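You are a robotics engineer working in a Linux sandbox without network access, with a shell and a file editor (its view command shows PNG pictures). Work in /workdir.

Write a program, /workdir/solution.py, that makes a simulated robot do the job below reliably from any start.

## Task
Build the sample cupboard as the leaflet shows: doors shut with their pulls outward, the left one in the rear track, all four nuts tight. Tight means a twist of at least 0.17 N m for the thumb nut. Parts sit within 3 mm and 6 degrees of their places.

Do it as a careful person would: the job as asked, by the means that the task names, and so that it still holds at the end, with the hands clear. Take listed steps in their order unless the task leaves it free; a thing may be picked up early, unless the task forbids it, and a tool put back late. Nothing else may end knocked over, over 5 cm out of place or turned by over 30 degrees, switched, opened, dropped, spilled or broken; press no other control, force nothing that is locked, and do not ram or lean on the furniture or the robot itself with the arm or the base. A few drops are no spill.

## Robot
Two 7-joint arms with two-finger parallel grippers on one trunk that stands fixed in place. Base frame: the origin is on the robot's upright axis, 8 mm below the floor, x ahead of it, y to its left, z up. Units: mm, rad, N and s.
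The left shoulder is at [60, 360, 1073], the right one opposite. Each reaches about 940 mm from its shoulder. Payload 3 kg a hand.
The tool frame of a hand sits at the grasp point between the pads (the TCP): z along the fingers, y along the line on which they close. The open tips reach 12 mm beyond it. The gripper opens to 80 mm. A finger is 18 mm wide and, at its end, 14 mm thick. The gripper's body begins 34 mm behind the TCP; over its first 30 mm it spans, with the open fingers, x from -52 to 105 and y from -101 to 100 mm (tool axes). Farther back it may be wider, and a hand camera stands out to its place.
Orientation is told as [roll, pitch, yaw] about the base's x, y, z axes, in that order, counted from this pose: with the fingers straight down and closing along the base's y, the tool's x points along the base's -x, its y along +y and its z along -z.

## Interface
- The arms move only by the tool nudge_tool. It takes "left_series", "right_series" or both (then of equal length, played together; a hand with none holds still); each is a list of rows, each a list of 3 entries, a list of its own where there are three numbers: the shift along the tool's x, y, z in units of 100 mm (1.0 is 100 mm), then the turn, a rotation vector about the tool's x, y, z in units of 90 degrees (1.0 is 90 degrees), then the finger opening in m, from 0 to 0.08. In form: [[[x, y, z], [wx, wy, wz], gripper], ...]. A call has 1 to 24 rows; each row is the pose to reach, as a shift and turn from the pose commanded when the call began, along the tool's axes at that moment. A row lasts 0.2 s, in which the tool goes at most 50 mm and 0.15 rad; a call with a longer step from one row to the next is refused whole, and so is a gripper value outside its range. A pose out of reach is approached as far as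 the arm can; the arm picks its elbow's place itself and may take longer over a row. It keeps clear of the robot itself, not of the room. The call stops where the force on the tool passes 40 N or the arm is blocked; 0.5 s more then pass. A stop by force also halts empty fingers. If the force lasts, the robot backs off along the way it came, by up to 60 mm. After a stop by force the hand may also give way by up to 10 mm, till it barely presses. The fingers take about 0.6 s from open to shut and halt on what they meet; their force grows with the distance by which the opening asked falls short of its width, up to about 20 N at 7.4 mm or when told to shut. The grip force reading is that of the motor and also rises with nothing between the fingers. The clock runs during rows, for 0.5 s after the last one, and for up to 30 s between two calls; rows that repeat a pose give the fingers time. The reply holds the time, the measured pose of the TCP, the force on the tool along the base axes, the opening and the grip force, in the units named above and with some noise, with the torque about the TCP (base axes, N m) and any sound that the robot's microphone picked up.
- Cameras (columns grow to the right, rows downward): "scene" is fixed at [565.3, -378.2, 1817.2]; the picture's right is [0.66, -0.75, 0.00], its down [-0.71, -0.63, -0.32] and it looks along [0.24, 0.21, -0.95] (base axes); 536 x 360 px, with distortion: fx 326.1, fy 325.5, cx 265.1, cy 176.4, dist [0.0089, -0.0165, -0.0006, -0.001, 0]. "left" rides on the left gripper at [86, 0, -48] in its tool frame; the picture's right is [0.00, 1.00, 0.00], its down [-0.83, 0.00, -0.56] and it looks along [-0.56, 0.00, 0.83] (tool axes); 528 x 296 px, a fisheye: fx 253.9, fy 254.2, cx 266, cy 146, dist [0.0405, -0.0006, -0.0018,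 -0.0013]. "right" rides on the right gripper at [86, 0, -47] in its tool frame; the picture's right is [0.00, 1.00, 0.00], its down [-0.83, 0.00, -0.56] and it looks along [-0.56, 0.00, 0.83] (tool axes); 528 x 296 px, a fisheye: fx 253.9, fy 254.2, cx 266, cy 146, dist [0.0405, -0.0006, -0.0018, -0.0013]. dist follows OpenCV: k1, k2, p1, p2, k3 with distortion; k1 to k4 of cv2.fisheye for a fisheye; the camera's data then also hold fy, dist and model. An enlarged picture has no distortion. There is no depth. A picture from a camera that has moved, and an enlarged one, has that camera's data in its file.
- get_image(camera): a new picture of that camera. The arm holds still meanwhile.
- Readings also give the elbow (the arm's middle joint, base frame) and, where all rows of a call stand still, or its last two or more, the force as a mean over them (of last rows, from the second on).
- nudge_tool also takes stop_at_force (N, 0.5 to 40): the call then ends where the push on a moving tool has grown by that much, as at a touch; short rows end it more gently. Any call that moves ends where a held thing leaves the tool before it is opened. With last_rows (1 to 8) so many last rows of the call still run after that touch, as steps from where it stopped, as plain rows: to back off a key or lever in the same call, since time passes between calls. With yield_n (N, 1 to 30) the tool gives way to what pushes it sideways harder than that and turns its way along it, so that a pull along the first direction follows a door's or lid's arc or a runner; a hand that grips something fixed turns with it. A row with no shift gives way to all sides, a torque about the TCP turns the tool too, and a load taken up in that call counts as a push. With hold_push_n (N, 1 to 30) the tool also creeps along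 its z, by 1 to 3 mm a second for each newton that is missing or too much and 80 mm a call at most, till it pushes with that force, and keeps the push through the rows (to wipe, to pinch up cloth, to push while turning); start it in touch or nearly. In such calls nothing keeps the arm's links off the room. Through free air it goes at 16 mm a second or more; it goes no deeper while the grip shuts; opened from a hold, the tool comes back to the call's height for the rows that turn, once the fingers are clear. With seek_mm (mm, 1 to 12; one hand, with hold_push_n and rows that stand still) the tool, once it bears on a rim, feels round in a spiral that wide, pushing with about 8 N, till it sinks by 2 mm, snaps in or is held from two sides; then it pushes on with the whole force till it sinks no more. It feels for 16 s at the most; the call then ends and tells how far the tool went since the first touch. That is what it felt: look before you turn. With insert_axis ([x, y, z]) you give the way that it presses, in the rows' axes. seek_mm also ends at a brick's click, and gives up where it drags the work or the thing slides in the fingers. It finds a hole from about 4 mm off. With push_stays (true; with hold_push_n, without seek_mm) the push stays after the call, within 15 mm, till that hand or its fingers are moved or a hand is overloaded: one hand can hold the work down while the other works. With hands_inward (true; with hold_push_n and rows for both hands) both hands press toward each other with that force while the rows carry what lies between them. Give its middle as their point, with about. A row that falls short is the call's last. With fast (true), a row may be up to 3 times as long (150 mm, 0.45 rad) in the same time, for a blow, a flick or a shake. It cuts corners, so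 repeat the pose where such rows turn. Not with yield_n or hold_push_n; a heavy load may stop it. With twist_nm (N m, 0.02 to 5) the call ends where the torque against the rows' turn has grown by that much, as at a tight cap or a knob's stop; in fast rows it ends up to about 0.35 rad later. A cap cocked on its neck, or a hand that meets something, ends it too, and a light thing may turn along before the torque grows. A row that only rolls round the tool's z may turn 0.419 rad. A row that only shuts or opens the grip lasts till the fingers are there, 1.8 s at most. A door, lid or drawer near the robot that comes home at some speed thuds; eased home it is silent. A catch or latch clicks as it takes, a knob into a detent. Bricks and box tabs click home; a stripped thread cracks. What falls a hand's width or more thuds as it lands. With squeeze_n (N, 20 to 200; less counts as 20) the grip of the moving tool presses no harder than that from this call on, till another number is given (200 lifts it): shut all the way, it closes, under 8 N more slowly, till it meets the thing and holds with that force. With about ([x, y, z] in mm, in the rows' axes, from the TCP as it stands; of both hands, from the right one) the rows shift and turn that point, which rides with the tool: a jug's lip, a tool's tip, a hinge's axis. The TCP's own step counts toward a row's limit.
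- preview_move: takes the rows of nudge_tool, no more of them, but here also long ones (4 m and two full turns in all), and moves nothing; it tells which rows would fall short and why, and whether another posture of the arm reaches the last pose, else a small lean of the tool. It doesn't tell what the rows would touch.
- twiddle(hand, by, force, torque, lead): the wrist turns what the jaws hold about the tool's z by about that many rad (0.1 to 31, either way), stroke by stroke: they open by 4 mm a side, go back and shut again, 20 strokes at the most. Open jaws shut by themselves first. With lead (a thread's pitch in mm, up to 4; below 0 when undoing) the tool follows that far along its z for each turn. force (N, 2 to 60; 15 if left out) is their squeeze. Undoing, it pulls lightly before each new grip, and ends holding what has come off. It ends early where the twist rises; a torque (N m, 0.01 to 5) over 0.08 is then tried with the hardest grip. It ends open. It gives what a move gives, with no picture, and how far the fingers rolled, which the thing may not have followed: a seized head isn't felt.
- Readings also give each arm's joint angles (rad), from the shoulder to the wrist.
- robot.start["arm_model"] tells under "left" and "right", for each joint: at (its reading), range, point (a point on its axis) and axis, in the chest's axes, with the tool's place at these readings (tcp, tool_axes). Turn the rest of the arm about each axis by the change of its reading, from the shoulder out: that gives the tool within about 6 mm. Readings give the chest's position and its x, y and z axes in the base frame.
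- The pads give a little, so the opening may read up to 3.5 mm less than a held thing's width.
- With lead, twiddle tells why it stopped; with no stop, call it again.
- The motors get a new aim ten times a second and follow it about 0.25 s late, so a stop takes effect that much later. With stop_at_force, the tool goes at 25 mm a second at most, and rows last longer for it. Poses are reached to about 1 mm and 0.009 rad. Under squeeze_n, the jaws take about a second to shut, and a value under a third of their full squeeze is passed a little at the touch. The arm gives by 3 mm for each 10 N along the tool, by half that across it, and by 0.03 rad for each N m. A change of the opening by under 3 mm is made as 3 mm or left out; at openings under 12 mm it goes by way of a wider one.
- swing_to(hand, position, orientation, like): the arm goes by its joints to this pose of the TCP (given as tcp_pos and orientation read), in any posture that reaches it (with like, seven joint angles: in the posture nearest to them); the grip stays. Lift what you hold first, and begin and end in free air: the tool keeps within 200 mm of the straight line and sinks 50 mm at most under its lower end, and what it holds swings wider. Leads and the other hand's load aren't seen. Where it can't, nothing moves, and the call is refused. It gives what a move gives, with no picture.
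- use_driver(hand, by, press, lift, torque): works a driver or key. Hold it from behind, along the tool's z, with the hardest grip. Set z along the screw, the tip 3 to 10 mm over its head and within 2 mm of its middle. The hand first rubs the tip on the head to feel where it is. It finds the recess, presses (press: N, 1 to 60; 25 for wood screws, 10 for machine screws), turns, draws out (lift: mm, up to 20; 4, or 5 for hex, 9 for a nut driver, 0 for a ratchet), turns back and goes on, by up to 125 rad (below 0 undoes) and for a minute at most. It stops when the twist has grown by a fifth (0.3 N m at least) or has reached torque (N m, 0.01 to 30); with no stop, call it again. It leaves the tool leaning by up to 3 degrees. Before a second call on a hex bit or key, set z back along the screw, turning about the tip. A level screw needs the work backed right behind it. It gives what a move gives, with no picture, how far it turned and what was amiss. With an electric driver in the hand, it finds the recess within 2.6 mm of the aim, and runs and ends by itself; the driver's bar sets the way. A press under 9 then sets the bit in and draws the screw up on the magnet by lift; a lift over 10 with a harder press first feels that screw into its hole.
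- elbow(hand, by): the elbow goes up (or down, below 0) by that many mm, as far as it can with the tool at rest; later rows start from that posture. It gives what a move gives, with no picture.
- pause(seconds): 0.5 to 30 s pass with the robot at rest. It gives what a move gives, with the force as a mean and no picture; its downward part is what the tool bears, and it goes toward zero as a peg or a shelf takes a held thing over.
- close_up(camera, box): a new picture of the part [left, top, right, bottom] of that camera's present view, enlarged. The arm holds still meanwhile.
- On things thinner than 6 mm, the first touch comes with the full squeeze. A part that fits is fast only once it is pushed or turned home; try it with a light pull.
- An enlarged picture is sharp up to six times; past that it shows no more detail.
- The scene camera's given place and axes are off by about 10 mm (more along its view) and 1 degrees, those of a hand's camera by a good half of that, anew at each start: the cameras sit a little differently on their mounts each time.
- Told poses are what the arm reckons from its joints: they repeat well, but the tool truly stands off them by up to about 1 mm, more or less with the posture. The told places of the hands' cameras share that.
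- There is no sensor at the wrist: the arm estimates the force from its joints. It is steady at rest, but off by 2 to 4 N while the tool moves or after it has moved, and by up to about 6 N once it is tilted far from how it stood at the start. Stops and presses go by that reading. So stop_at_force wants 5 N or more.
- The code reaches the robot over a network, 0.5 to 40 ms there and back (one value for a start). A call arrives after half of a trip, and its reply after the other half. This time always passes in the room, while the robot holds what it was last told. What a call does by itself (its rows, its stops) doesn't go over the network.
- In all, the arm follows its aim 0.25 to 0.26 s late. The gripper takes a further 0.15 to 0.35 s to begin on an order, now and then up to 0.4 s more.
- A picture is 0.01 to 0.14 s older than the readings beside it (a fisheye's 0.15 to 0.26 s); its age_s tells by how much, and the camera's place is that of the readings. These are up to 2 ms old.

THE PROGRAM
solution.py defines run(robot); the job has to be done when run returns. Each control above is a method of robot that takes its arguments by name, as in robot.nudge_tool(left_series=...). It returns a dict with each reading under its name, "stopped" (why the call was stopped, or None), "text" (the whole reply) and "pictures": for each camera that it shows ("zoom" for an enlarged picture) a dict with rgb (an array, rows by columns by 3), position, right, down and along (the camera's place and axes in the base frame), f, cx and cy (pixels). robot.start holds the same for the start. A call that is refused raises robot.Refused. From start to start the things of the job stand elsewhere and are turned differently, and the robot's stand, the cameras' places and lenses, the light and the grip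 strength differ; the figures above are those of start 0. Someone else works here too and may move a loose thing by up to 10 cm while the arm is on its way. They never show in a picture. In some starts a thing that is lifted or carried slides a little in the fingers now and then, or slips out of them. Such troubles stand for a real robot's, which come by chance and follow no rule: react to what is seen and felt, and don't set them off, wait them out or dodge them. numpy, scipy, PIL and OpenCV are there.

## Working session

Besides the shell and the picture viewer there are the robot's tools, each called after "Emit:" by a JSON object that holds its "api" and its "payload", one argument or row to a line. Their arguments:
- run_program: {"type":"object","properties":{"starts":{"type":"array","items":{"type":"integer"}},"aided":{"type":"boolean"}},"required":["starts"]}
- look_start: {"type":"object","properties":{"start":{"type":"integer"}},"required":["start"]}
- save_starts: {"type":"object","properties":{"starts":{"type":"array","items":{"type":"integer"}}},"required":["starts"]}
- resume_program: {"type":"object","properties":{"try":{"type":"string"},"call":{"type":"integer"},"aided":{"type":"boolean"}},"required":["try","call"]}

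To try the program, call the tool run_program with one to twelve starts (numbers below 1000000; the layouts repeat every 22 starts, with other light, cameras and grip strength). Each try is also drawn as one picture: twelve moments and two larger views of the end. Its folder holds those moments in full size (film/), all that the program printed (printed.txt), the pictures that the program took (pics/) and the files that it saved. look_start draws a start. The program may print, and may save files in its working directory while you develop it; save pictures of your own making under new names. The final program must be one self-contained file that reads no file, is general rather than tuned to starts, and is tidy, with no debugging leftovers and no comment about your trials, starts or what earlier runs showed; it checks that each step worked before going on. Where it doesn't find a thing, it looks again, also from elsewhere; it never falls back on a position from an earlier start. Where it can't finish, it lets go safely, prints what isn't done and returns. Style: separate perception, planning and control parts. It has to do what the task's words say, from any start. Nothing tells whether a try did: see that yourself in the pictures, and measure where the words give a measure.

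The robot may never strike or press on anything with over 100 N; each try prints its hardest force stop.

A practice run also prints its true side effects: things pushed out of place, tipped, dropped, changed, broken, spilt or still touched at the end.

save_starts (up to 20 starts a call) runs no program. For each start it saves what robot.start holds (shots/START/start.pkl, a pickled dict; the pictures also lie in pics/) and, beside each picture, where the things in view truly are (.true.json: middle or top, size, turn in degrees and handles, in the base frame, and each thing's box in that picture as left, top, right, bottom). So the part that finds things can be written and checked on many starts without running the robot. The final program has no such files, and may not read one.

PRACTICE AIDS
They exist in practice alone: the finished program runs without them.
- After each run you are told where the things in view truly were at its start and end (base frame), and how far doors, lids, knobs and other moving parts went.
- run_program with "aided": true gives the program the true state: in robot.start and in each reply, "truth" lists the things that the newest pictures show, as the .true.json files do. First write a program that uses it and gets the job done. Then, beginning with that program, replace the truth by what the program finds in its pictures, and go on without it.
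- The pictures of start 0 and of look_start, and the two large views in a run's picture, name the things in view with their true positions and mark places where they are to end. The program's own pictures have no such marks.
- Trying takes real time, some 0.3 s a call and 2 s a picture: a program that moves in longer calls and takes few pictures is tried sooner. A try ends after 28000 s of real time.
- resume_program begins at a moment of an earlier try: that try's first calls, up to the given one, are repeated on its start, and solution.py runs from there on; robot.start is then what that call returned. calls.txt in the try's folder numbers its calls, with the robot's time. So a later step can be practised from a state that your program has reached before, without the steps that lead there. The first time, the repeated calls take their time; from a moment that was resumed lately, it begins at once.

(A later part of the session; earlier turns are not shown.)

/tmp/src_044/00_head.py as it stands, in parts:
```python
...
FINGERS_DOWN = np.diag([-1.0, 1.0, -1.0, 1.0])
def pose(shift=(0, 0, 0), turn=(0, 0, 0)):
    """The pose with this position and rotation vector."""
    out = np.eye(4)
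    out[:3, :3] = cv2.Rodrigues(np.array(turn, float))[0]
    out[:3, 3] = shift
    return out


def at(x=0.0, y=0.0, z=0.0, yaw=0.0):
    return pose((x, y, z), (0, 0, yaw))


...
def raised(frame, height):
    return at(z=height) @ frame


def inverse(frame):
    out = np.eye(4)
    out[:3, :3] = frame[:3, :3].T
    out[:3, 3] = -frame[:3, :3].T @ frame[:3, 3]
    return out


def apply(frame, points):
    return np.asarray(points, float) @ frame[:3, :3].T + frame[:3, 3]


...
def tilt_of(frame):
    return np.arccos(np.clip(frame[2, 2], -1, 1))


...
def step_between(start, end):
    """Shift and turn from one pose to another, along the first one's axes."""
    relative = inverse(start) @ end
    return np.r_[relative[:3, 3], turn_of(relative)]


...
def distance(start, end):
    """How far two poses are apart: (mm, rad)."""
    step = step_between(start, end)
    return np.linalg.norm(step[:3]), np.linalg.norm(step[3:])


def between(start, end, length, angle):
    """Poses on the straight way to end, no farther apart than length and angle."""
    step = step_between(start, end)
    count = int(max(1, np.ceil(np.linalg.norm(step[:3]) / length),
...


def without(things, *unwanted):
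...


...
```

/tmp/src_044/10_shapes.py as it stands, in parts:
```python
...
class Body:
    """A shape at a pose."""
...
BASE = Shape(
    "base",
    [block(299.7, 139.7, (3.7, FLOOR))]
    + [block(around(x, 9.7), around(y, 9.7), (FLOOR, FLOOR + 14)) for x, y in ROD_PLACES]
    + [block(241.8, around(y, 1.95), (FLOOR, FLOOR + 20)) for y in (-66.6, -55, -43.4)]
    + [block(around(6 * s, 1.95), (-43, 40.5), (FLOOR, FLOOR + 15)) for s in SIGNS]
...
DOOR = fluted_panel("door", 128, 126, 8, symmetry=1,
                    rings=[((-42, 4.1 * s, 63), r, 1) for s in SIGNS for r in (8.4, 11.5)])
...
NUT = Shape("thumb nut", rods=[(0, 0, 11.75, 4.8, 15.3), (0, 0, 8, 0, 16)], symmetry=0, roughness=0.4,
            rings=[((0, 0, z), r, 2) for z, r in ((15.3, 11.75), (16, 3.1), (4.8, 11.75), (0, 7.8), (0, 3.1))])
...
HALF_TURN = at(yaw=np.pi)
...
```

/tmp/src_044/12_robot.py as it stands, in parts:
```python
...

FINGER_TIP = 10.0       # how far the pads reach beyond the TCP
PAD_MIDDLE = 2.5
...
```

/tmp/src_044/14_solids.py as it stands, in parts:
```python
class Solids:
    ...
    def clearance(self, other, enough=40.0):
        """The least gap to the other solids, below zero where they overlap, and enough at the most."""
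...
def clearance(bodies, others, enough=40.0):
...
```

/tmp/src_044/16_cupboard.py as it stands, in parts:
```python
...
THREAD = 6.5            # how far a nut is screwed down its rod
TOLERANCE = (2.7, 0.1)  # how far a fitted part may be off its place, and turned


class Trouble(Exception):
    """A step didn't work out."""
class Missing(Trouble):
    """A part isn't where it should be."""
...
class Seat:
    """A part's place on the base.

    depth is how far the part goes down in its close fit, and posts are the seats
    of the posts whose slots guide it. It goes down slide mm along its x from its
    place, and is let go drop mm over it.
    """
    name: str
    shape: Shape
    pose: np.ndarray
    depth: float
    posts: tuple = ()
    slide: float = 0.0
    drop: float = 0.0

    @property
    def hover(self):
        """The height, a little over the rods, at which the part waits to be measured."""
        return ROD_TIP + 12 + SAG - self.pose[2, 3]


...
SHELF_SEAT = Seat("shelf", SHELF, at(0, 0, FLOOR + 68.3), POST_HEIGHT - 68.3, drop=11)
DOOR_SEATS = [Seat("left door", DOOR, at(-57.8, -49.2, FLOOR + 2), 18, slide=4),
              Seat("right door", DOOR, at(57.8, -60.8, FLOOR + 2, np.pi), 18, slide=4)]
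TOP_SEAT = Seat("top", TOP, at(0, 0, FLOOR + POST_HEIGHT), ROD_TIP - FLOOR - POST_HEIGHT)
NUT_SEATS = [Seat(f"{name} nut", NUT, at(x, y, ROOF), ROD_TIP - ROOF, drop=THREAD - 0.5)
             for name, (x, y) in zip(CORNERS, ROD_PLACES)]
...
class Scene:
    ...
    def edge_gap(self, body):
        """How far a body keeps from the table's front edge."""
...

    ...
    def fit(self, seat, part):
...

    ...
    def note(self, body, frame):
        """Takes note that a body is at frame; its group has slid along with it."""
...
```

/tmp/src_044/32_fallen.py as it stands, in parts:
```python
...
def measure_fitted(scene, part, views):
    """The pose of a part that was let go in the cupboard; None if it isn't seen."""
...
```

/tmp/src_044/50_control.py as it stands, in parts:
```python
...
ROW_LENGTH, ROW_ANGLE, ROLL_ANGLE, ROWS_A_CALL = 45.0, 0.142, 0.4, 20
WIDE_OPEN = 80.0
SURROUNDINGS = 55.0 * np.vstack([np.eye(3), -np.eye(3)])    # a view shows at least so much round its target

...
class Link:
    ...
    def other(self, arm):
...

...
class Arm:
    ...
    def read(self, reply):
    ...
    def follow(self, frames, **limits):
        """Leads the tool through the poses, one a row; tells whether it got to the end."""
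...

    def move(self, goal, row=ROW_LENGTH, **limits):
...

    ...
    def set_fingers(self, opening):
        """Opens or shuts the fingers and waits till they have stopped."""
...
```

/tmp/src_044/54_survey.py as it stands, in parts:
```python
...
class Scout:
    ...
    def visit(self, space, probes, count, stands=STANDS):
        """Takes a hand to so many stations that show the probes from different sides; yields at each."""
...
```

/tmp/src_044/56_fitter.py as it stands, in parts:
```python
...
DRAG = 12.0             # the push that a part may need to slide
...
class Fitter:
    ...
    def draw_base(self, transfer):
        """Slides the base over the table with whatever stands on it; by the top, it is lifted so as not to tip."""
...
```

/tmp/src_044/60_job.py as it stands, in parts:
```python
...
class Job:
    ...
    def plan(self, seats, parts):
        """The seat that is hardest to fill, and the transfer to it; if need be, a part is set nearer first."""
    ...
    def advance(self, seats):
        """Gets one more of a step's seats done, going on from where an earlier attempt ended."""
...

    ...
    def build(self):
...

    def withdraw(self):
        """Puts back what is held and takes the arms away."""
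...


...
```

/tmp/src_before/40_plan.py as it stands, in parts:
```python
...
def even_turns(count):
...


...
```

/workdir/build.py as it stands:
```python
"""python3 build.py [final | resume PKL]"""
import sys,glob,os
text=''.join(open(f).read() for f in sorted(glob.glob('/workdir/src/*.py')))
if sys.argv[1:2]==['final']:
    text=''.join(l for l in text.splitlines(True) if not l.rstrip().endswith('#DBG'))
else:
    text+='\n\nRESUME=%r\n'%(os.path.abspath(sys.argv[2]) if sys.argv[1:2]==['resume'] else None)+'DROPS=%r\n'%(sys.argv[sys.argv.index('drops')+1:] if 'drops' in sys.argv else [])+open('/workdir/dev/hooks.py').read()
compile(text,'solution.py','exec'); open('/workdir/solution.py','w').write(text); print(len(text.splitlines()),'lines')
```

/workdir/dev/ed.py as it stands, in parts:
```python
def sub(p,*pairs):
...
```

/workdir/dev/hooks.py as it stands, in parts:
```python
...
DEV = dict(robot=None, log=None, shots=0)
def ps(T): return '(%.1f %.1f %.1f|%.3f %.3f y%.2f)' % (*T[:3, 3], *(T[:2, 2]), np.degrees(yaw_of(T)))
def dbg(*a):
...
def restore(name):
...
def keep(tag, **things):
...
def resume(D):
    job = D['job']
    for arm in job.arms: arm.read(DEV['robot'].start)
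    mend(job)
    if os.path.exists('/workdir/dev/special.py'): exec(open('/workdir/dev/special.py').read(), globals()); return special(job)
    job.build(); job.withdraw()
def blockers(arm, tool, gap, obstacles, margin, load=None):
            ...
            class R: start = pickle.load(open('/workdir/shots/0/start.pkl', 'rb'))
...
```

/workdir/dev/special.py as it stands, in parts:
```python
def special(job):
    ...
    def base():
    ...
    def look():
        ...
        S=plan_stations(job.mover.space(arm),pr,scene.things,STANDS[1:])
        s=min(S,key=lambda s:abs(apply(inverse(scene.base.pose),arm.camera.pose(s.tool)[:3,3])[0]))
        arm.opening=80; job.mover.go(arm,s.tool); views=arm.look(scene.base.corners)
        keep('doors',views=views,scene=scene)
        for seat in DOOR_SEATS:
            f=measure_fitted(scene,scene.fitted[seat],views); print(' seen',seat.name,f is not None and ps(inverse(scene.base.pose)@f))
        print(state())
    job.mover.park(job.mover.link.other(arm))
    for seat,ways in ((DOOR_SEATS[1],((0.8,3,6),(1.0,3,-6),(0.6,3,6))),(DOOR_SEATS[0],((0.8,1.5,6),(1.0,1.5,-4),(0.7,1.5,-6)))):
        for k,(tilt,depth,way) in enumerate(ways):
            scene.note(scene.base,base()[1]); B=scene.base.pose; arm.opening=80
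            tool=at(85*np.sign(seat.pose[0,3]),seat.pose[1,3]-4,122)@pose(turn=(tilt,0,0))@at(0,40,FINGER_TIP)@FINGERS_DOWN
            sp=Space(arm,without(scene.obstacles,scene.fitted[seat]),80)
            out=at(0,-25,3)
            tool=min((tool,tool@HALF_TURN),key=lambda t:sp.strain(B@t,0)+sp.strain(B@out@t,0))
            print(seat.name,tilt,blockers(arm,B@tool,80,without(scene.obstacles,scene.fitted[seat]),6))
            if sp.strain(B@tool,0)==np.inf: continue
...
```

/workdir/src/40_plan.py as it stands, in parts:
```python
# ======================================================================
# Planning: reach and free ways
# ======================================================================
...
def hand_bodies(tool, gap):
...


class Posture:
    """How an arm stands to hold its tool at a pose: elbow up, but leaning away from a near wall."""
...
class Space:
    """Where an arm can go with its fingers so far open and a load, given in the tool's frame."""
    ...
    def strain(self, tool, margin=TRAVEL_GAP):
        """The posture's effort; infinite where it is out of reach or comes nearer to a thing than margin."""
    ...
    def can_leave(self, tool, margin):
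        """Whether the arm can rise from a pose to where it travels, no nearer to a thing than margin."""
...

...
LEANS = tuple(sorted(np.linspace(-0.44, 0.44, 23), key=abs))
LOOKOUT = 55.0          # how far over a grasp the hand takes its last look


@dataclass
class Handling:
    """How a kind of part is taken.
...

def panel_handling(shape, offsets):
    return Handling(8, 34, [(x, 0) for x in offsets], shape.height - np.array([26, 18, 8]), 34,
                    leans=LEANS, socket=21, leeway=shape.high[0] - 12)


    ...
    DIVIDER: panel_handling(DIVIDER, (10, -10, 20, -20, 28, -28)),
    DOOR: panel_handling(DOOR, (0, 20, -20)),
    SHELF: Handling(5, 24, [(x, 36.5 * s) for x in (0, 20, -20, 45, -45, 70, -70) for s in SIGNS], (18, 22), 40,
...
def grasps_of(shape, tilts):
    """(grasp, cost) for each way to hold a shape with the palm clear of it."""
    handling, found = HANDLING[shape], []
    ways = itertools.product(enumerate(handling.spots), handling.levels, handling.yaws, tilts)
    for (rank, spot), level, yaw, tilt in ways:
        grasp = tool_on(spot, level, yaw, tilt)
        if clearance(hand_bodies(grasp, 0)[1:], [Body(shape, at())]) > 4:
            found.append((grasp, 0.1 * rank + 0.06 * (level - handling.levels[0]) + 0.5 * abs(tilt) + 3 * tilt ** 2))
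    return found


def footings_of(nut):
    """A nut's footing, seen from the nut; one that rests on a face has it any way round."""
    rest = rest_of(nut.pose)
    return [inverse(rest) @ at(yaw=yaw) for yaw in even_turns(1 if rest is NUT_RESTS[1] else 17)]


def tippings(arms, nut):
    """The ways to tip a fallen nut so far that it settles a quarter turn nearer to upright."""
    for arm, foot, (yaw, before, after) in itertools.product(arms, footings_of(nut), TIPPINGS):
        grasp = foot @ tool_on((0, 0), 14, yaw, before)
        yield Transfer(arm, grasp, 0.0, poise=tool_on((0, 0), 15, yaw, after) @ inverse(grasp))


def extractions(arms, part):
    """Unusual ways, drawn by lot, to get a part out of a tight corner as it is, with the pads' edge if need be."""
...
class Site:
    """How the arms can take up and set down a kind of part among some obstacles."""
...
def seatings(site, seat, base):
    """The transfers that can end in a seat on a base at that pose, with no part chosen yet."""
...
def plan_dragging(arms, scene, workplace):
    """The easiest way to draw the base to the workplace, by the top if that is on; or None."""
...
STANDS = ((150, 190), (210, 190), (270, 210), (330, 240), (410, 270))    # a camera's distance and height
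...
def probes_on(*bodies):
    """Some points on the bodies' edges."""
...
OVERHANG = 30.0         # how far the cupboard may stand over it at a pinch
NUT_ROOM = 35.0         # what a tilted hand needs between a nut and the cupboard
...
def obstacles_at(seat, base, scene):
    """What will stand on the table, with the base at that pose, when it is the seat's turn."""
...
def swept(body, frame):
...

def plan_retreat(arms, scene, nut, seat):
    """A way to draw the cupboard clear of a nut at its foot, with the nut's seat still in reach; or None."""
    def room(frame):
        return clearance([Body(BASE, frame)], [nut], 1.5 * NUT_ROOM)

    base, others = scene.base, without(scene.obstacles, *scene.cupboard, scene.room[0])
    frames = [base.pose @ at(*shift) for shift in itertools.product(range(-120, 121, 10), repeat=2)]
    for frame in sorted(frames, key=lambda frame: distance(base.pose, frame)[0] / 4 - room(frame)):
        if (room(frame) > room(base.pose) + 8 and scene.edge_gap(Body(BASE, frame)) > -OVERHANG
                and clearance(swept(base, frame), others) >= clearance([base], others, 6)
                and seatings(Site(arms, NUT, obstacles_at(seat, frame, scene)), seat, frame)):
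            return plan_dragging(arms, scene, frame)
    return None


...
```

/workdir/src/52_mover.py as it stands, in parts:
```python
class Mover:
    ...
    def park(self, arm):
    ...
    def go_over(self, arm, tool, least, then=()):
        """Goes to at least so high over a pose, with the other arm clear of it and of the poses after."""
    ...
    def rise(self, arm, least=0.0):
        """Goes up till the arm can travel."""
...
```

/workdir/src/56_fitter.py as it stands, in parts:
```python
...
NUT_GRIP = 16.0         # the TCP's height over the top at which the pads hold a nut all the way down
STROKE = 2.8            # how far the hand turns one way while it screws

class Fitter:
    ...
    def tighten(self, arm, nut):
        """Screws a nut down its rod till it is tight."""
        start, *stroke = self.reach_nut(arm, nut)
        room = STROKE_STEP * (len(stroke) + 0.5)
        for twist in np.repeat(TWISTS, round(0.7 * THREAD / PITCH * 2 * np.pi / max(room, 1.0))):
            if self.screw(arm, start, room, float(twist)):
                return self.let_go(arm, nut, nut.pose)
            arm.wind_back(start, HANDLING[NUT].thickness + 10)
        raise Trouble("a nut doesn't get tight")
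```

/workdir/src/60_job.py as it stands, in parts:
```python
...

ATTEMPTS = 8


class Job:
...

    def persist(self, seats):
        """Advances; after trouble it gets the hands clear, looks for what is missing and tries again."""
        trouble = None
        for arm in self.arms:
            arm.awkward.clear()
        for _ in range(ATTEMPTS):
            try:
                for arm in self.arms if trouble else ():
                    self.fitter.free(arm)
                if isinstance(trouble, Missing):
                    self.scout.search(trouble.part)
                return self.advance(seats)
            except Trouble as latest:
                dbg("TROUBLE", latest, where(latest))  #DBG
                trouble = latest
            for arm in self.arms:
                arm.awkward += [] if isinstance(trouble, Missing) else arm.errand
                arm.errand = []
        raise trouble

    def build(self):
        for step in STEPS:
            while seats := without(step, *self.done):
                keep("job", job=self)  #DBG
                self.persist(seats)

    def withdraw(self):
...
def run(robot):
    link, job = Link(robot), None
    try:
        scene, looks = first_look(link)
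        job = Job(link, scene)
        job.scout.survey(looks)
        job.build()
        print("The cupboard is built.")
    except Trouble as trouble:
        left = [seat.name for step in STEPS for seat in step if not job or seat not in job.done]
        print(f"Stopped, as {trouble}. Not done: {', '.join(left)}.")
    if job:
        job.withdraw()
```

Emit:
{"api": "resume_program", "payload": {
  "try": "046_start213",
  "call": 1649,
  "aided": true
}}

```text
start 213: the program ran to its end; ended at 2552 s after 66 calls; force stops 0; side effects: none; picture: runs/048_start213/film.png
truly, at the start (base frame, mm): cupboard base middle [635.0, -122.0, 819.0], turned -96.0 degrees; corner post middle [468.0, -351.0, 811.0], turned -102.0 degrees; corner post middle [527.0, -364.0, 811.0], turned -102.0 degrees; corner post middle [586.0, -376.0, 811.0], turned -102.0 degrees; corner post middle [645.0, -388.0, 811.0], turned -102.0 degrees; back panel middle [747.0, 180.0, 808.0], turned -118.0 degrees; side panel middle [595.0, 171.0, 808.0], turned -118.0 degrees; sliding door middle [667.0, 293.0, 806.0], turned -118.0 degrees; side panel middle [650.0, 142.0, 808.0], turned -118.0 degrees; sliding door middle [722.0, 264.0, 806.0], turned -118.0 degrees; divider panel middle [569.0, 241.0, 777.0], turned -118.0 degrees; lipped shelf middle [762.0, -146.0, 746.0], turned -96.0 degrees; cupboard top middle [596.0, -509.0, 767.0], turned 174.0 degrees; thumb nut middle [531.0, -13.0, 742.0], turned -62.0 degrees; thumb nut middle [470.0, -117.0, 742.0], turned 158.0 degrees; thumb nut middle [441.0, -184.0, 742.0], turned -65.0 degrees
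truly, at the end (base frame, mm): cupboard base middle [534.0, -84.0, 819.0], turned -100.0 degrees; corner post middle [565.0, -226.0, 815.0], turned -11.0 degrees; corner post middle [503.0, 59.0, 815.0], turned -10.0 degrees; corner post middle [457.0, -207.0, 815.0], turned -7.0 degrees; side panel middle [512.0, -210.0, 815.0], turned 170.0 degrees; sliding door middle [464.0, -130.0, 815.0], turned 80.0 degrees; sliding door middle [495.0, -22.0, 815.0], turned -100.0 degrees; cupboard top middle [534.0, -83.0, 899.0], turned -100.0 degrees; thumb nut middle [565.0, -226.0, 898.0], turned -18.0 degrees; thumb nut middle [503.0, 59.0, 898.0], turned 138.0 degrees; thumb nut middle [611.0, 40.0, 898.0], turned -49.0 degrees; thumb nut middle [456.0, -207.0, 898.0], turned -177.0 degrees; panel rack middle [665.0, 224.0, 750.0], turned -118.0 degrees; peg board middle [556.0, -370.0, 752.0], turned -102.0 degrees
right door 0.8 []
 pre ([532.0, -84.0, 819.0], -99.0, 0, [([54.0, -61.0], 0), ([-55.0, -48.0], 0)], array([-1.3, -0.5, -1.3]))
 in 3 ([532.0, -84.0, 819.0], -99.0, 0, [([54.0, -58.0], 2), ([-55.0, -48.0], 1)], array([-0.8, -3.4,  0.5]))
 slid 6 ([532.0, -84.0, 819.0], -99.0, 0, [([54.0, -58.0], 2), ([-55.0, -48.0], 1)], array([-2.9, -4.4,  1.8]))
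 out ([532.0, -84.0, 819.0], -99.0, 0, [([54.0, -61.0], 0), ([-55.0, -48.0], 0)], array([-1.5, -0.3,  0.5]))
right door 1.0 []
 pre ([532.0, -84.0, 819.0], -99.0, 0, [([54.0, -61.0], 0), ([-55.0, -48.0], 0)], array([-0.8,  0.3,  0.4]))
 in 3 ([532.0, -84.0, 819.0], -99.0, 0, [([54.0, -58.0], 2), ([-55.0, -48.0], 1)], array([-0.8, -2. ,  1.7]))
 slid -6 ([532.0, -84.0, 819.0], -99.0, 0, [([54.0, -58.0], 2), ([-55.0, -48.0], 1)], array([-0.5, -3.4,  1. ]))
 out ([532.0, -84.0, 819.0], -99.0, 0, [([54.0, -61.0], 0), ([-55.0, -48.0], 0)], array([-0.7,  0.7,  0.9]))
right door 0.6 ['fingers/top 5']
 pre ([532.0, -84.0, 819.0], -99.0, 0, [([54.0, -61.0], 0), ([-55.0, -48.0], 0)], array([-0.6,  0. ,  1.1]))
 in 3 ([532.0, -84.0, 819.0], -99.0, 0, [([54.0, -58.0], 2), ([-55.0, -48.0], 1)], array([-2.4, -2.4,  0.5]))
 slid 6 ([532.0, -84.0, 819.0], -99.0, 0, [([57.0, -59.0], 3), ([-55.0, -48.0], 1)], array([-3.9, -1.5,  0. ]))
 out ([532.0, -84.0, 819.0], -99.0, 0, [([57.0, -61.0], 0), ([-55.0, -49.0], 0)], array([-1.1,  1. ,  1. ]))
left door 0.8 ['fingers/top 5', 'camera/thumb nut 2']
 pre ([532.0, -84.0, 819.0], -99.0, 0, [([57.0, -61.0], 0), ([-55.0, -49.0], 0)], array([-1.5,  0.2,  0.6]))
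 in 1.5 ([532.0, -84.0, 819.0], -99.0, 0, [([57.0, -61.0], 0), ([-55.0, -48.0], 1)], array([ 0.4, -4.9,  0.7]))
 slid 6 ([533.0, -84.0, 819.0], -100.0, 0, [([57.0, -61.0], 0), ([-54.0, -49.0], 1)], array([-3.2, -4.4,  0.5]))
 out ([533.0, -84.0, 819.0], -100.0, 0, [([57.0, -61.0], 0), ([-54.0, -50.0], 0)], array([-0.4,  0.9,  0.6]))
left door 1.0 []
 pre ([533.0, -84.0, 819.0], -100.0, 0, [([57.0, -61.0], 0), ([-54.0, -50.0], 0)], array([-1.1,  1. ,  1.4]))
 in 1.5 ([533.0, -84.0, 819.0], -100.0, 0, [([57.0, -61.0], 0), ([-54.0, -49.0], 1)], array([-1.8, -5.4, -0.5]))
 slid -4 ([534.0, -84.0, 819.0], -100.0, 0, [([57.0, -61.0], 0), ([-54.0, -49.0], 1)], array([-1.5, -3.5, -0.2]))
 out ([534.0, -84.0, 819.0], -100.0, 0, [([57.0, -61.0], 0), ([-54.0, -50.0], 0)], array([-0.7,  1.3,  0.8]))
left door 0.7 ['fingers/top 4']
ise Trouble(f"the {arm.side} arm has no free way")
<run_path>.Trouble: the left arm has no free way
```

```bash
cd /workdir && cat runs/048_start213/printed.txt | sed 's/\.0//g; s/array//' | head -18
```

```text
right door 0.8 []
 pre ([532, -84, 819], -99, 0, [([54, -61], 0), ([-55, -48], 0)], ([-1.3, -0.5, -1.3]))
 in 3 ([532, -84, 819], -99, 0, [([54, -58], 2), ([-55, -48], 1)], ([-0.8, -3.4,  0.5]))
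 slid 6 ([532, -84, 819], -99, 0, [([54, -58], 2), ([-55, -48], 1)], ([-2.9, -4.4,  1.8]))
 out ([532, -84, 819], -99, 0, [([54, -61], 0), ([-55, -48], 0)], ([-1.5, -0.3,  0.5]))
right door 1 []
 pre ([532, -84, 819], -99, 0, [([54, -61], 0), ([-55, -48], 0)], ([-0.8,  0.3,  0.4]))
 in 3 ([532, -84, 819], -99, 0, [([54, -58], 2), ([-55, -48], 1)], ([-0.8, -2. ,  1.7]))
 slid -6 ([532, -84, 819], -99, 0, [([54, -58], 2), ([-55, -48], 1)], ([-0.5, -3.4,  1. ]))
 out ([532, -84, 819], -99, 0, [([54, -61], 0), ([-55, -48], 0)], ([-0.7,  0.7,  0.9]))
right door 0.6 ['fingers/top 5']
 pre ([532, -84, 819], -99, 0, [([54, -61], 0), ([-55, -48], 0)], ([-0.6,  0. ,  1.1]))
 in 3 ([532, -84, 819], -99, 0, [([54, -58], 2), ([-55, -48], 1)], ([-2.4, -2.4,  0.5]))
 slid 6 ([532, -84, 819], -99, 0, [([57, -59], 3), ([-55, -48], 1)], ([-3.9, -1.5,  0. ]))
 out ([532, -84, 819], -99, 0, [([57, -61], 0), ([-55, -49], 0)], ([-1.1,  1. ,  1. ]))
left door 0.8 ['fingers/top 5', 'camera/thumb nut 2']
 pre ([532, -84, 819], -99, 0, [([57, -61], 0), ([-55, -49], 0)], ([-1.5,  0.2,  0.6]))
 in 1.5 ([532, -84, 819], -99, 0, [([57, -61], 0), ([-55, -48], 1)], ([ 0.4, -4.9,  0.7]))
```

```bash
cd /workdir && python3 - <<'EOF'
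s=open('dev/special.py').read()
s=s[:s.index("    for seat,ways in")]+'''    def st():
        B,P=base(); Bi=inverse(P)
        return '%s%s'%([int(round(apply(Bi,t['centre'])[0])) for t in R.truth if t['name']=='sliding door'],(Bi[:3,:3]@arm.force).round().astype(int))
    for seat,ways in ((DOOR_SEATS[1],((0.45,122,3.5,-8),(0.45,122,3.5,10),(0.6,122,3.5,-8),(0.6,122,3.5,10))),(DOOR_SEATS[0],((0.6,119,1.5,8),(0.6,119,1.5,-12),(0.52,117,1.5,8),(0.52,117,1.5,-12),(0.68,120,1.5,8),(0.68,120,1.5,-12)))):
        for k,(tilt,z,depth,way) in enumerate(ways):
            scene.note(scene.base,base()[1]); B=scene.base.pose; arm.opening=80
            tool=at(85*np.sign(seat.pose[0,3]),seat.pose[1,3]-4,z)@pose(turn=(tilt,0,0))@at(0,40,FINGER_TIP)@FINGERS_DOWN
            sp=Space(arm,without(scene.obstacles,scene.fitted[seat]),80)
            out=at(0,-22,8)
            tool=max((at(x)@tool@h for x in (0,-10,10) for h in (at(),HALF_TURN)),key=lambda t:clearance(hand_bodies(B@t,80)[1:],scene.things)-99*(Posture(arm,B@t).spare<0))
            if k%2==0:
                print(seat.name,tilt,blockers(arm,B@tool,80,without(scene.obstacles,scene.fitted[seat]),6))
                if sp.strain(B@tool,0)==np.inf: break
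                arm.set_fingers(80); job.mover.go_over(arm,B@out@tool,0); arm.move(B@out@tool,10)
            arm.move(B@at(y=-5)@tool,5); a=st()
            arm.move(B@at(0,depth)@tool,1); b=st()
            arm.move(B@at(way,depth)@tool,1); c=st()
            arm.move(B@at(way,-5)@tool,1); print(way,a,b,c,st(),base()[0]['centre'][:2])
            if k%2: arm.move(B@out@tool,5); job.mover.rise(arm)
'''
open('dev/special.py','w').write(s)
EOF
python3 build.py resume /tmp/job_1649.pkl
```

```text
3133 lines
```

Emit:
{"api": "resume_program", "payload": {
  "try": "046_start213",
  "call": 1649,
  "aided": true
}}

```text
start 213: the program ran to its end; ended at 2515 s after 31 calls; force stops 0; side effects: none; picture: runs/049_start213/film.png
truly, at the start (base frame, mm): cupboard base middle [635.0, -122.0, 819.0], turned -96.0 degrees; corner post middle [468.0, -351.0, 811.0], turned -102.0 degrees; corner post middle [527.0, -364.0, 811.0], turned -102.0 degrees; corner post middle [586.0, -376.0, 811.0], turned -102.0 degrees; corner post middle [645.0, -388.0, 811.0], turned -102.0 degrees; back panel middle [747.0, 180.0, 808.0], turned -118.0 degrees; side panel middle [595.0, 171.0, 808.0], turned -118.0 degrees; sliding door middle [667.0, 293.0, 806.0], turned -118.0 degrees; side panel middle [650.0, 142.0, 808.0], turned -118.0 degrees; sliding door middle [722.0, 264.0, 806.0], turned -118.0 degrees; divider panel middle [569.0, 241.0, 777.0], turned -118.0 degrees; lipped shelf middle [762.0, -146.0, 746.0], turned -96.0 degrees; cupboard top middle [596.0, -509.0, 767.0], turned 174.0 degrees; thumb nut middle [531.0, -13.0, 742.0], turned -62.0 degrees; thumb nut middle [470.0, -117.0, 742.0], turned 158.0 degrees; thumb nut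 middle [441.0, -184.0, 742.0], turned -65.0 degrees
truly, at the end (base frame, mm): cupboard base middle [533.0, -84.0, 819.0], turned -99.0 degrees; corner post middle [566.0, -226.0, 815.0], turned -10.0 degrees; corner post middle [499.0, 58.0, 815.0], turned -9.0 degrees; corner post middle [457.0, -209.0, 815.0], turned -6.0 degrees; side panel middle [513.0, -211.0, 815.0], turned 171.0 degrees; sliding door middle [464.0, -129.0, 815.0], turned 81.0 degrees; cupboard top middle [533.0, -83.0, 899.0], turned -99.0 degrees; thumb nut middle [566.0, -226.0, 898.0], turned -17.0 degrees; thumb nut middle [608.0, 40.0, 898.0], turned -48.0 degrees; thumb nut middle [457.0, -209.0, 898.0], turned -176.0 degrees; peg board middle [556.0, -370.0, 752.0], turned -102.0 degrees; board rest middle [595.0, -520.0, 741.0], turned -96.0 degrees
right door 0.45 ['fingers/top 2']
-8 [54, -55][-1 -1  0] [54, -55][-1 -3  1] [50, -55][ 1 -4  1] [49, -55][-2  0  1] [532.0, -84.0]
10 [49, -55][-1  0  1] [49, -55][-2 -2  1] [55, -52][-5 -4  1] [55, -52][0 1 1] [532.0, -84.0]
right door 0.6 ['fingers/top 5']
-8 [55, -52][-1  1  1] [55, -52][-1 -2  1] [50, -52][ 0 -4  1] [49, -52][-1  1  1] [532.0, -84.0]
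10 [49, -52][0 1 0] [50, -52][ 0 -4  0] [55, -51][-2 -2  1] [55, -51][-2  1  2] [533.0, -84.0]
left door 0.6 ['posture 430 b0.19 r0.36']
```

```bash
cd /workdir && python3 - <<'EOF'
s=open('dev/special.py').read()
s=s.replace("((DOOR_SEATS[1],((0.45,122,3.5,-8),(0.45,122,3.5,10),(0.6,122,3.5,-8),(0.6,122,3.5,10))),(DOOR_SEATS[0]","((DOOR_SEATS[0]").replace("(0.68,120,1.5,-12)))):","(0.68,120,1.5,-12))),):").replace("    def st():","    job.mover.park(arm); arm=job.mover.link.other(arm)\n    def st():")
open('dev/special.py','w').write(s)
EOF
python3 build.py resume /tmp/job_1649.pkl
```

```text
3133 lines
```

Emit:
{"api": "resume_program", "payload": {
  "try": "046_start213",
  "call": 1649,
  "aided": true
}}

```text
start 213: the program ran to its end; ended at 2544 s after 48 calls; force stops 0; side effects: none; picture: runs/050_start213/film.png
truly, at the start (base frame, mm): cupboard base middle [635.0, -122.0, 819.0], turned -96.0 degrees; corner post middle [468.0, -351.0, 811.0], turned -102.0 degrees; corner post middle [527.0, -364.0, 811.0], turned -102.0 degrees; corner post middle [586.0, -376.0, 811.0], turned -102.0 degrees; corner post middle [645.0, -388.0, 811.0], turned -102.0 degrees; back panel middle [747.0, 180.0, 808.0], turned -118.0 degrees; side panel middle [595.0, 171.0, 808.0], turned -118.0 degrees; sliding door middle [667.0, 293.0, 806.0], turned -118.0 degrees; side panel middle [650.0, 142.0, 808.0], turned -118.0 degrees; sliding door middle [722.0, 264.0, 806.0], turned -118.0 degrees; divider panel middle [569.0, 241.0, 777.0], turned -118.0 degrees; lipped shelf middle [762.0, -146.0, 746.0], turned -96.0 degrees; cupboard top middle [596.0, -509.0, 767.0], turned 174.0 degrees; thumb nut middle [531.0, -13.0, 742.0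], turned -62.0 degrees; thumb nut middle [470.0, -117.0, 742.0], turned 158.0 degrees; thumb nut middle [441.0, -184.0, 742.0], turned -65.0 degrees
truly, at the end (base frame, mm): cupboard base middle [532.0, -84.0, 819.0], turned -99.0 degrees; corner post middle [565.0, -226.0, 815.0], turned -10.0 degrees; corner post middle [500.0, 58.0, 815.0], turned -9.0 degrees; corner post middle [456.0, -208.0, 815.0], turned -6.0 degrees; side panel middle [512.0, -211.0, 815.0], turned 170.0 degrees; sliding door middle [463.0, -128.0, 815.0], turned 81.0 degrees; cupboard top middle [532.0, -83.0, 899.0], turned -99.0 degrees; thumb nut middle [565.0, -226.0, 898.0], turned -18.0 degrees; thumb nut middle [500.0, 58.0, 898.0], turned 138.0 degrees; thumb nut middle [608.0, 40.0, 898.0], turned -49.0 degrees; thumb nut middle [456.0, -208.0, 898.0], turned -176.0 degrees; panel rack middle [665.0, 224.0, 750.0], turned -118.0 degrees; peg board middle [556.0, -370.0, 752.0], turned -102.0 degrees
left door 0.6 ['fingers/top 4', 'palm/top 4', 'camera/top 4']
8 [54, -55][-1  2 -2] [54, -55][-1  0 -2] [54, -49][-2 -1 -1] [54, -49][-2  2 -2] [532.0, -84.0]
-12 [54, -49][ 0  1 -2] [54, -49][ 0  0 -1] [54, -58][ 1  0 -1] [54, -58][ 0  2 -1] [532.0, -84.0]
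left door 0.52 ['fingers/top 2', 'palm/top 2', 'palm/thumb nut 3', 'camera/top 4']
8 [54, -58][-1 -2  3] [54, -58][ 0 -2  3] [54, -55][-4  0  3] [54, -55][-1  4  2] [532.0, -84.0]
-12 [54, -55][3 1 3] [54, -55][ 0 -2  3] [54, -58][ 5 -3  6] [54, -58][0 4 5] [532.0, -84.0]
left door 0.68 ['fingers/top 5', 'palm/top 6', 'camera/top 6']
8 [54, -58][ 0  1 -1] [54, -58][-1 -1 -1] [54, -57][-3  0 -1] [54, -57][-1  2 -1] [532.0, -84.0]
-12 [54, -57][ 0  1 -1] [54, -57][-1 -1 -1] [54, -58][-1  0 -1] [54, -58][-1  2 -1] [532.0, -84.0]
```

```bash
cd /workdir && rm -rf /tmp/src_050 && cp -r src /tmp/src_050 && mv dev/special.py /tmp/special_wipe.py && sed -n 510,556p src/40_plan.py && cat > /tmp/e1.py <<'EOF'
exec(open('/workdir/dev/ed.py').read())
sub('50_control.py',"WIDE_OPEN = 80.0\n","")
sub('12_robot.py',"FINGER_TIP = 10.0 ","WIDE_OPEN = 80.0\nFINGER_TIP = 10.0 ")
sub('40_plan.py','''def panel_handling(shape, offsets):
    return Handling(8, 34, [(x, 0) for x in offsets], shape.height - np.array([26, 18, 8]), 34,''','''def panel_handling(shape, offsets, depths=(26, 18, 8)):
    return Handling(8, 34, [(x, 0) for x in offsets], shape.height - np.array(depths), 34,''',
"DOOR: panel_handling(DOOR, (0, 20, -20)),","DOOR: panel_handling(DOOR, (0, 20, -20), (19, 14, 8)),      # any deeper, and the fingers would meet the shelf",
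'''def plan_retreat(arms, scene, nut, seat):
    """A way to draw the cupboard clear of a nut at its foot, with the nut's seat still in reach; or None."""
    def room(frame):
        return clearance([Body(BASE, frame)], [nut], 1.5 * NUT_ROOM)

    base, others = scene.base, without(scene.obstacles, *scene.cupboard, scene.room[0])
    frames = [base.pose @ at(*shift) for shift in itertools.product(range(-120, 121, 10), repeat=2)]
    for frame in sorted(frames, key=lambda frame: distance(base.pose, frame)[0] / 4 - room(frame)):
        if (room(frame) > room(base.pose) + 8 and scene.edge_gap(Body(BASE, frame)) > -OVERHANG
                and clearance(swept(base, frame), others) >= clearance([base], others, 6)
                and seatings(Site(arms, NUT, obstacles_at(seat, frame, scene)), seat, frame)):
            return plan_dragging(arms, scene, frame)
    return None
''','''def nearby_workplaces(scene, merit=lambda frame: 0):
    """Poses to which the cupboard can be drawn, the nearest and those of most merit first."""
    base, others = scene.base, without(scene.obstacles, *scene.cupboard, scene.room[0])
    frames = [base.pose @ at(*shift) for shift in itertools.product(range(-120, 121, 10), repeat=2)]
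    for frame in sorted(frames, key=lambda frame: distance(base.pose, frame)[0] / 4 - merit(frame)):
        if (scene.edge_gap(Body(BASE, frame)) > -OVERHANG
                and clearance(swept(base, frame), others) >= clearance([base], others, 6) - 0.01):
            yield frame


def plan_retreat(arms, scene, nut, seat):
    """A way to draw the cupboard clear of a nut at its foot, with the nut's seat still in reach; or None."""
    def room(frame):
        return clearance([Body(BASE, frame)], [nut], 1.5 * NUT_ROOM)

    for frame in nearby_workplaces(scene, room):
        if (room(frame) > room(scene.base.pose) + 8
                and seatings(Site(arms, NUT, obstacles_at(seat, frame, scene)), seat, frame)):
            return plan_dragging(arms, scene, frame)
    return None


def plan_door_access(arms, scene, seat):
    """A way to draw the cupboard to where a door can be wiped shut; or None."""
    for frame in nearby_workplaces(scene):
        if plan_wiping(arms, scene, seat, frame):
            return plan_dragging(arms, scene, frame)
    return None
''',
'''# ======================================================================
# Planning: where to look from''','''def wipes(seat, press):
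    """The tool's stops, seen from the base, for each way to wipe a door shut.

    The open jaws straddle the top's edge, at an angle at which the lower pad, not the
    fingertip, meets the door. It leans the door on the rail behind and drags it outwards.
    """
    outwards, depth = np.sign(seat.pose[0, 3]), seat.give + press
    stops = [(0, -22, 8), (0, -5, 0), (0, depth, 0), (WIPE, depth, 0), (WIPE, -5, 0), (WIPE, -22, 8)]
    for (tilt, level), x, yaw in itertools.product(((0.55, 118), (0.6, 119)), (75, 85, 65, 95), even_turns(2)):
        touch = (pose((outwards * x, seat.pose[1, 3] + DOOR.low[1], level), (tilt, 0, 0))
                 @ at(0, WIDE_OPEN / 2, FINGER_TIP, yaw) @ FINGERS_DOWN)
        yield [at(outwards * aside, inwards, up) @ touch for aside, inwards, up in stops]


def plan_wiping(arms, scene, seat, base, press=0.0):
    """The arm that can most easily wipe a door shut with the base at that pose, and its stops; or None."""
    cupboard = [Body(body.shape, base @ inverse(scene.base.pose) @ body.pose)
                for body in without(scene.cupboard, scene.fitted[seat])]
    spaces = [Space(arm, cupboard + without(scene.obstacles, *scene.cupboard), WIDE_OPEN) for arm in arms]
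    plans = []
    for space, (rank, wipe) in itertools.product(spaces, enumerate(wipes(seat, press))):
        stops = [base @ stop for stop in wipe]
        if all(space.strain(stop, 1.5) < np.inf for stop in stops) and all(space.can_leave(stop, 1.5)
                                                                          for stop in (stops[0], stops[-1])):
            plans.append((space.strain(stops[0], 1.5) + 0.01 * rank, space.arm, stops))
    return min(plans, key=lambda plan: plan[0])[1:] if plans else None


# ======================================================================
# Planning: where to look from''',
"LOOKOUT = 55.0          # how far over a grasp the hand takes its last look\n","LOOKOUT = 55.0          # how far over a grasp the hand takes its last look\nWIPE = 12.0             # how far a pad wipes along a door to shut it\n")
sub('16_cupboard.py','''    place, and is let go drop mm over it.
''','''    place, and is let go drop mm over it. A door leans by give mm when it is pressed.
''',"    drop: float = 0.0\n","    drop: float = 0.0\n    give: float = 0.0\n","18, slide=4),\n","18, slide=4, give=1.5),\n","18, slide=4)]","18, slide=4, give=3.5)]",
"TOLERANCE = (2.7, 0.1)  # how far a fitted part may be off its place, and turned\n","TOLERANCE = (2.7, 0.1)  # how far a fitted part may be off its place, and turned\nAJAR = 1.8              # a door that stands so far open isn't shut\n")
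sub('54_survey.py','''                break
        return found
''','''                break
        return found

    def doors_ajar(self, arm):
        """The seats of the doors that are seen not to be shut."""
        doors, base = [self.scene.fitted[seat] for seat in DOOR_SEATS], self.scene.base
        self.mover.park(self.link.other(arm))
        visits = self.visit(self.mover.space(arm), [probes_on(door) for door in doors], 2, STANDS[1:])
        views = [view for _ in visits for view in arm.look(base.corners)]
        keep("doors", views=views, scene=self.scene)  #DBG
        frames = [measure_fitted(self.scene, door, views) for door in doors]
        if any(frame is None for frame in frames):
            raise Missing(base)
        dbg("  gaps", [round(step_between(door.pose, frame)[0], 1) for door, frame in zip(doors, frames)])  #DBG
        return [seat for seat, door, frame in zip(DOOR_SEATS, doors, frames)
                if apply(inverse(door.pose) @ frame, DOOR.middle)[0] > AJAR]
''')
sub('56_fitter.py',"STROKE = 2.8            # how far the hand turns one way while it screws","STROKE = 1.5 * np.pi    # how far the hand turns at a time; the next grip, being crosswise, centres the nut",
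'''        raise Trouble("a nut doesn't get tight")
''','''        raise Trouble("a nut doesn't get tight")

    def wipe(self, arm, stops):
        """Leads the open hand gently along a door."""
        arm.opening = WIDE_OPEN
        self.mover.go_over(arm, stops[0], 0, stops)
        way = [frame for leg in zip(stops, stops[1:]) for frame in between(*leg, 1.5, 0.02)]
        if not (arm.move(stops[0], 10, stop_at_force=DRAG) and arm.follow(way, stop_at_force=2 * DRAG)):
            arm.move(raised(stops[-1], max(0.0, (arm.aim - stops[-1])[2, 3])), 3)
        self.mover.rise(arm)
''')
sub('60_job.py','''    def persist(self, seats):
        """Advances; after trouble it gets the hands clear, looks for what is missing and tries again."""''','''    def shut(self, seat, press):
        """Wipes a door shut; if no hand can get at it, the cupboard is drawn nearer instead."""
        scene = self.scene
        if wiping := plan_wiping(self.arms, scene, seat, scene.base.pose, press):
            self.fitter.wipe(*wiping)
        elif transfer := plan_door_access(self.arms, scene, seat):
            self.fitter.draw_base(transfer)
        else:
            raise Trouble(f"no hand can get at the {seat.name}")

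    def persist(self, action, *arguments):
        """Does something; after trouble it gets the hands clear, looks for what is missing and tries again."""''',
"return self.advance(seats)","return action(*arguments)",
'''    def build(self):
''','''    def build(self):
        """Goes through the steps. The work on the nuts may shake a door open; the front one is shut again first."""
''',
'''                self.persist(seats)
''','''                self.persist(self.advance, seats)
        presses = list(DOOR_PRESSES)
        keep("job", job=self)  #DBG
        while ajar := self.persist(self.scout.doors_ajar, self.worker):
            if not presses:
                raise Trouble(f"the {ajar[-1].name} doesn't shut")
            self.persist(self.shut, ajar[-1], presses.pop(0))
''',
"ATTEMPTS = 8\n","ATTEMPTS = 8\nDOOR_PRESSES = (0.0, 0.0, 0.8, 0.8, -0.6, -0.6, 1.5, 1.5)       # how much deeper than usual, wipe by wipe\n",
"""{', '.join(left)}.")""","""{', '.join(left) or 'shutting the doors'}.")""")
EOF
python3 /tmp/e1.py && python3 build.py && cat > dev/wipe.py <<'EOF'
exec(open('/workdir/dev/vis.py').read())
for r in sorted(sum((glob.glob('runs/'+a) for a in sys.argv[1:]),[])):
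    job=restore(sorted(glob.glob(r+'/job_*'))[-1])['job']; sc=job.scene
    if TOP_SEAT not in sc.fitted: continue
    for s in without(NUT_SEATS,*sc.fitted):
        n=sc.loose[0]; n.pose=sc.base.pose@s.pose; sc.fit(s,n)
    o=[]; t=time.time()
    for s in DOOR_SEATS:
        for press in (0,0.8,1.5):
            p=plan_wiping(job.arms,sc,s,sc.base.pose,press)
            o.append(p and '%s%.2f'%(p[0].side[0],np.pi-tilt_of(p[1][0])))
        if not o[-3]:
            T=plan_door_access(job.arms,sc,s); o.append(T and ps(T.goal))
    print(r[5:],o,round(time.time()-t,1))
EOF
python3 dev/wipe.py '036*' '039*' '032_start180'
```

```text
def swept(body, frame):
    return [Body(body.shape, between_frame) for between_frame in between(body.pose, frame, 25, 0.1)]


def is_in_the_way(nut, base, workplace):
    return clearance([nut], [Body(BASE, workplace)]) < NUT_ROOM or clearance([nut], swept(base, workplace)) < 6


def can_wait(arms, part, seats, workplace, scene):
    """Whether the part can go to one of the seats in its turn, even if the cupboard has crept towards it by then."""
    base = at(*CREEP * unit((part.middle - workplace[:3, 3])[:2])) @ workplace
    obstacles = obstacles_at(seats[0], base, scene)
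    return scene.is_on_table(part) and any(plan_fittings(arms, seats, [part], base, obstacles).values())


def plan_workplace(arms, scene, movable):
    """Where to draw the base so that both arms reach it and the shelf; the movable nuts may make way."""
    base = scene.base
    others = without(scene.obstacles, *scene.cupboard, *movable, scene.room[0])
    gaps = [min(NUT_ROOM, clearance([base], [other]) - 0.5) for other in others]

    shelf, = scene.spare(SHELF)
    room = 120 + 50 * np.sqrt(overreach(arms, shelf.middle[None] - (50, 0, 0)).min())

    def cost(frame):
        there = [Body(BASE, frame)]
        length, angle = distance(base.pose, frame)
        return (overreach(arms, apply(frame, np.c_[ROD_PLACES, np.zeros(4)])).sum()
                + ((room - clearance(there, [shelf], room)) / 25) ** 2
                + ((80 - clearance(there, without(scene.spare(NUT), *movable), 80)) / 20) ** 2
                + 0.3 * sum(clearance(there, [nut]) < NUT_ROOM for nut in movable) + 0.002 * length + angle)

    frames = []
    for aside, yaw in itertools.product(range(-100, 101, 20), (0, -0.07, 0.07, -0.15, 0.15)):
        frame = spun(at(*aside * scene.corner[:3, 1]) @ base.pose, yaw)
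        spare = scene.edge_gap(Body(BASE, frame)) - EDGE_GAP
        frames += [at(*-ahead * scene.corner[:3, 0]) @ frame for ahead in np.linspace(min(0, spare), spare, 8)]
    for frame in sorted(frames, key=cost):
        if (all(clearance([Body(BASE, frame)], [other]) >= gap for other, gap in zip(others, gaps))
                and clearance(swept(base, frame), others) >= min(6.0, *gaps) and plan_dragging(arms, scene, frame)):
            return frame
    return base.pose


def plan_retreat(arms, scene, nut, seat):
3220 lines
036_start198 [None, None, None, '(633.0 -75.2 893.4|0.000 0.000 y86.73)', None, None, None, '(601.9 -93.5 893.4|0.000 0.000 y86.73)'] 1.8
036_start199 ['r0.55', 'r0.60', None, 'l0.55', 'l0.55', 'l0.55'] 0.3
036_start200 ['r0.55', 'r0.60', None, 'l0.55', 'l0.55', 'l0.55'] 0.4
036_start201 ['r0.55', 'r0.60', None, 'l0.55', 'l0.55', 'l0.55'] 0.5
036_start203 ['r0.55', 'r0.60', None, 'l0.55', 'l0.55', 'l0.55'] 0.4
036_start204 ['r0.55', 'r0.60', None, 'l0.55', 'l0.55', 'l0.55'] 0.5
036_start205 ['l0.55', 'l0.60', None, 'l0.55', 'l0.55', 'l0.55'] 0.4
036_start206 ['r0.55', 'r0.60', None, 'l0.55', 'l0.55', 'l0.55'] 0.3
036_start207 ['r0.55', 'r0.60', None, 'l0.55', 'l0.55', 'l0.55'] 0.4
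036_start208 ['r0.55', 'r0.60', None, 'l0.55', 'l0.55', 'l0.55'] 0.3
036_start209 ['r0.55', 'r0.60', None, 'l0.55', 'l0.55', 'l0.55'] 0.3
039_start210 ['r0.55', 'r0.60', None, 'l0.55', 'l0.55', 'l0.55'] 0.5
039_start211 ['l0.55', 'l0.60', None, 'l0.55', 'l0.55', 'l0.55'] 0.5
039_start212 ['r0.55', 'r0.60', None, 'l0.55', 'l0.55', 'l0.55'] 0.6
039_start213 ['r0.55', 'r0.60', None, 'l0.55', 'l0.55', 'l0.55'] 0.5
039_start214 ['r0.55', 'r0.60', None, 'l0.55', 'l0.55', 'l0.55'] 0.4
039_start215 ['l0.55', 'l0.60', None, 'l0.55', 'l0.55', 'l0.55'] 0.5
039_start216 ['r0.55', 'r0.60', None, 'l0.55', 'l0.55', 'l0.55'] 0.3
039_start217 ['r0.55', 'r0.60', None, 'l0.55', 'l0.55', 'l0.55'] 0.5
039_start218 ['r0.55', 'r0.60', None, 'l0.55', 'l0.55', 'l0.55'] 0.5
039_start219 ['r0.55', 'r0.60', None, 'l0.55', 'l0.55', 'l0.55'] 0.5
039_start220 [None, None, None, '(630.4 -85.7 893.4|0.000 -0.000 y85.02)', None, None, None, '(599.6 -93.1 893.4|0.000 -0.000 y85.02)'] 1.9
039_start221 ['r0.55', 'r0.60', None, 'l0.55', 'l0.55', 'l0.55'] 0.4
```

```bash
cd /workdir && cat > /tmp/e2.py <<'EOF'
exec(open('/workdir/dev/ed.py').read())
s=open('/workdir/src/40_plan.py').read()
a=s.index("def plan_wiping("); b=s.index("# ====",a)
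sub('40_plan.py',s[a:b],'''def plan_wiping(arms, scene, seat, base, press=0.0, most=np.inf):
    """The arm that wipes a door shut with the least strain, under most, on a base at that pose; and its stops."""
    cupboard = [Body(body.shape, base @ inverse(scene.base.pose) @ body.pose)
                for body in without(scene.cupboard, scene.fitted[seat])]
    spaces = [Space(arm, cupboard + without(scene.obstacles, *scene.cupboard), WIDE_OPEN) for arm in arms]
    best = None
    for space, (rank, wipe) in itertools.product(spaces, enumerate(wipes(seat, press))):
        stops = [base @ stop for stop in wipe]
        strain = max(space.strain(stop, 1.5) for stop in stops) + 0.01 * rank
        if strain < most and space.can_leave(stops[0], 1.5) and space.can_leave(stops[-1], 1.5):
            best, most = (space.arm, stops), strain
    return best


''','''def plan_door_access(arms, scene, seat):
    """A way to draw the cupboard to where a door can be wiped shut; or None."""
    for frame in nearby_workplaces(scene):
        if plan_wiping(arms, scene, seat, frame):''','''def plan_door_access(arms, scene, seat):
    """A way to draw the cupboard to where a door can be wiped shut with ease; or None."""
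    for frame in nearby_workplaces(scene):
        if plan_wiping(arms, scene, seat, frame, most=0.6):''')
sub('56_fitter.py',"arm.move(raised(stops[-1], max(0.0, (arm.aim - stops[-1])[2, 3])), 3)","arm.move(at(*(stops[0] - stops[1])[:3, 3]) @ arm.aim, 3)",'"""Leads the open hand gently along a door."""','"""Leads the open hand gently along a door; it backs off from whatever holds it up."""')
sub('60_job.py',"(0.0, 0.0, 0.8, 0.8, -0.6, -0.6, 1.5, 1.5)       #","(0.0, 0.0, 0.0, 0.8, 0.8, -0.6, -0.6, 0.0)       #")
EOF
python3 /tmp/e2.py && python3 dev/wipe.py 036_start198 039_start220 044_start24'*' '032*' | cut -c1-150; cat > dev/special.py <<'EOF'
def special(job):
    R=DEV['robot']; scene=job.scene; arm=job.worker
    for a in job.arms: a.aim=a.tool
    arm.opening=40; arm.follow([arm.aim],squeeze_n=200)
    B=[t for t in R.truth if t['name']=='cupboard base'][0]; scene.note(scene.base,at(*B['centre'][:2],scene.table,np.radians(B['yaw'])))
    job.build(); job.withdraw()
EOF
python3 build.py resume /tmp/job_1649.pkl
```

```text
032_start166 ['r0.55', 'r0.60', None, 'l0.55', 'l0.55', 'l0.55'] 0.6
032_start167 ['r0.55', 'r0.60', None, 'l0.55', 'l0.55', 'l0.55'] 0.6
032_start168 ['r0.55', 'r0.60', None, 'l0.55', 'l0.55', 'l0.55'] 0.7
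032_start169 ['r0.55', 'r0.60', None, 'l0.55', 'l0.55', 'l0.55'] 0.6
032_start171 ['r0.55', 'l0.60', None, 'l0.55', 'l0.55', 'l0.55'] 0.7
032_start172 ['r0.55', 'r0.60', None, 'l0.55', 'l0.55', 'l0.55'] 0.5
032_start173 ['r0.55', 'r0.60', None, 'l0.55', 'l0.55', 'l0.55'] 0.6
032_start174 ['r0.55', 'r0.60', None, 'l0.55', 'l0.55', 'l0.55'] 0.6
032_start175 ['r0.55', 'r0.60', None, 'l0.55', 'l0.55', 'l0.55'] 0.6
032_start177 ['r0.55', 'r0.60', None, 'l0.55', 'l0.55', 'l0.55'] 0.5
036_start198 [None, None, None, '(633.0 -75.2 893.4|0.000 0.000 y86.73)', None, None, None, '(590.8 -112.8 893.4|0.000 0.000 y86.73)'] 6.3
039_start220 [None, None, None, '(630.4 -85.7 893.4|0.000 -0.000 y85.02)', None, None, None, '(597.0 -123.0 893.4|0.000 -0.000 y85.02)'] 7.1
044_start240 ['r0.55', 'r0.60', None, 'l0.55', 'l0.55', 'l0.55'] 0.6
044_start241 ['r0.55', 'r0.60', None, 'l0.55', 'l0.55', 'l0.55'] 0.6
044_start242 [None, None, None, '(627.2 -78.7 893.7|-0.000 0.000 y85.46)', None, None, None, '(594.1 -116.2 893.7|-0.000 0.000 y85.46)'] 5.5
044_start243 ['r0.55', 'r0.60', None, 'l0.55', 'l0.55', 'l0.55'] 0.5
044_start244 ['r0.55', 'r0.60', None, 'l0.55', 'l0.55', 'l0.55'] 0.5
3220 lines
```

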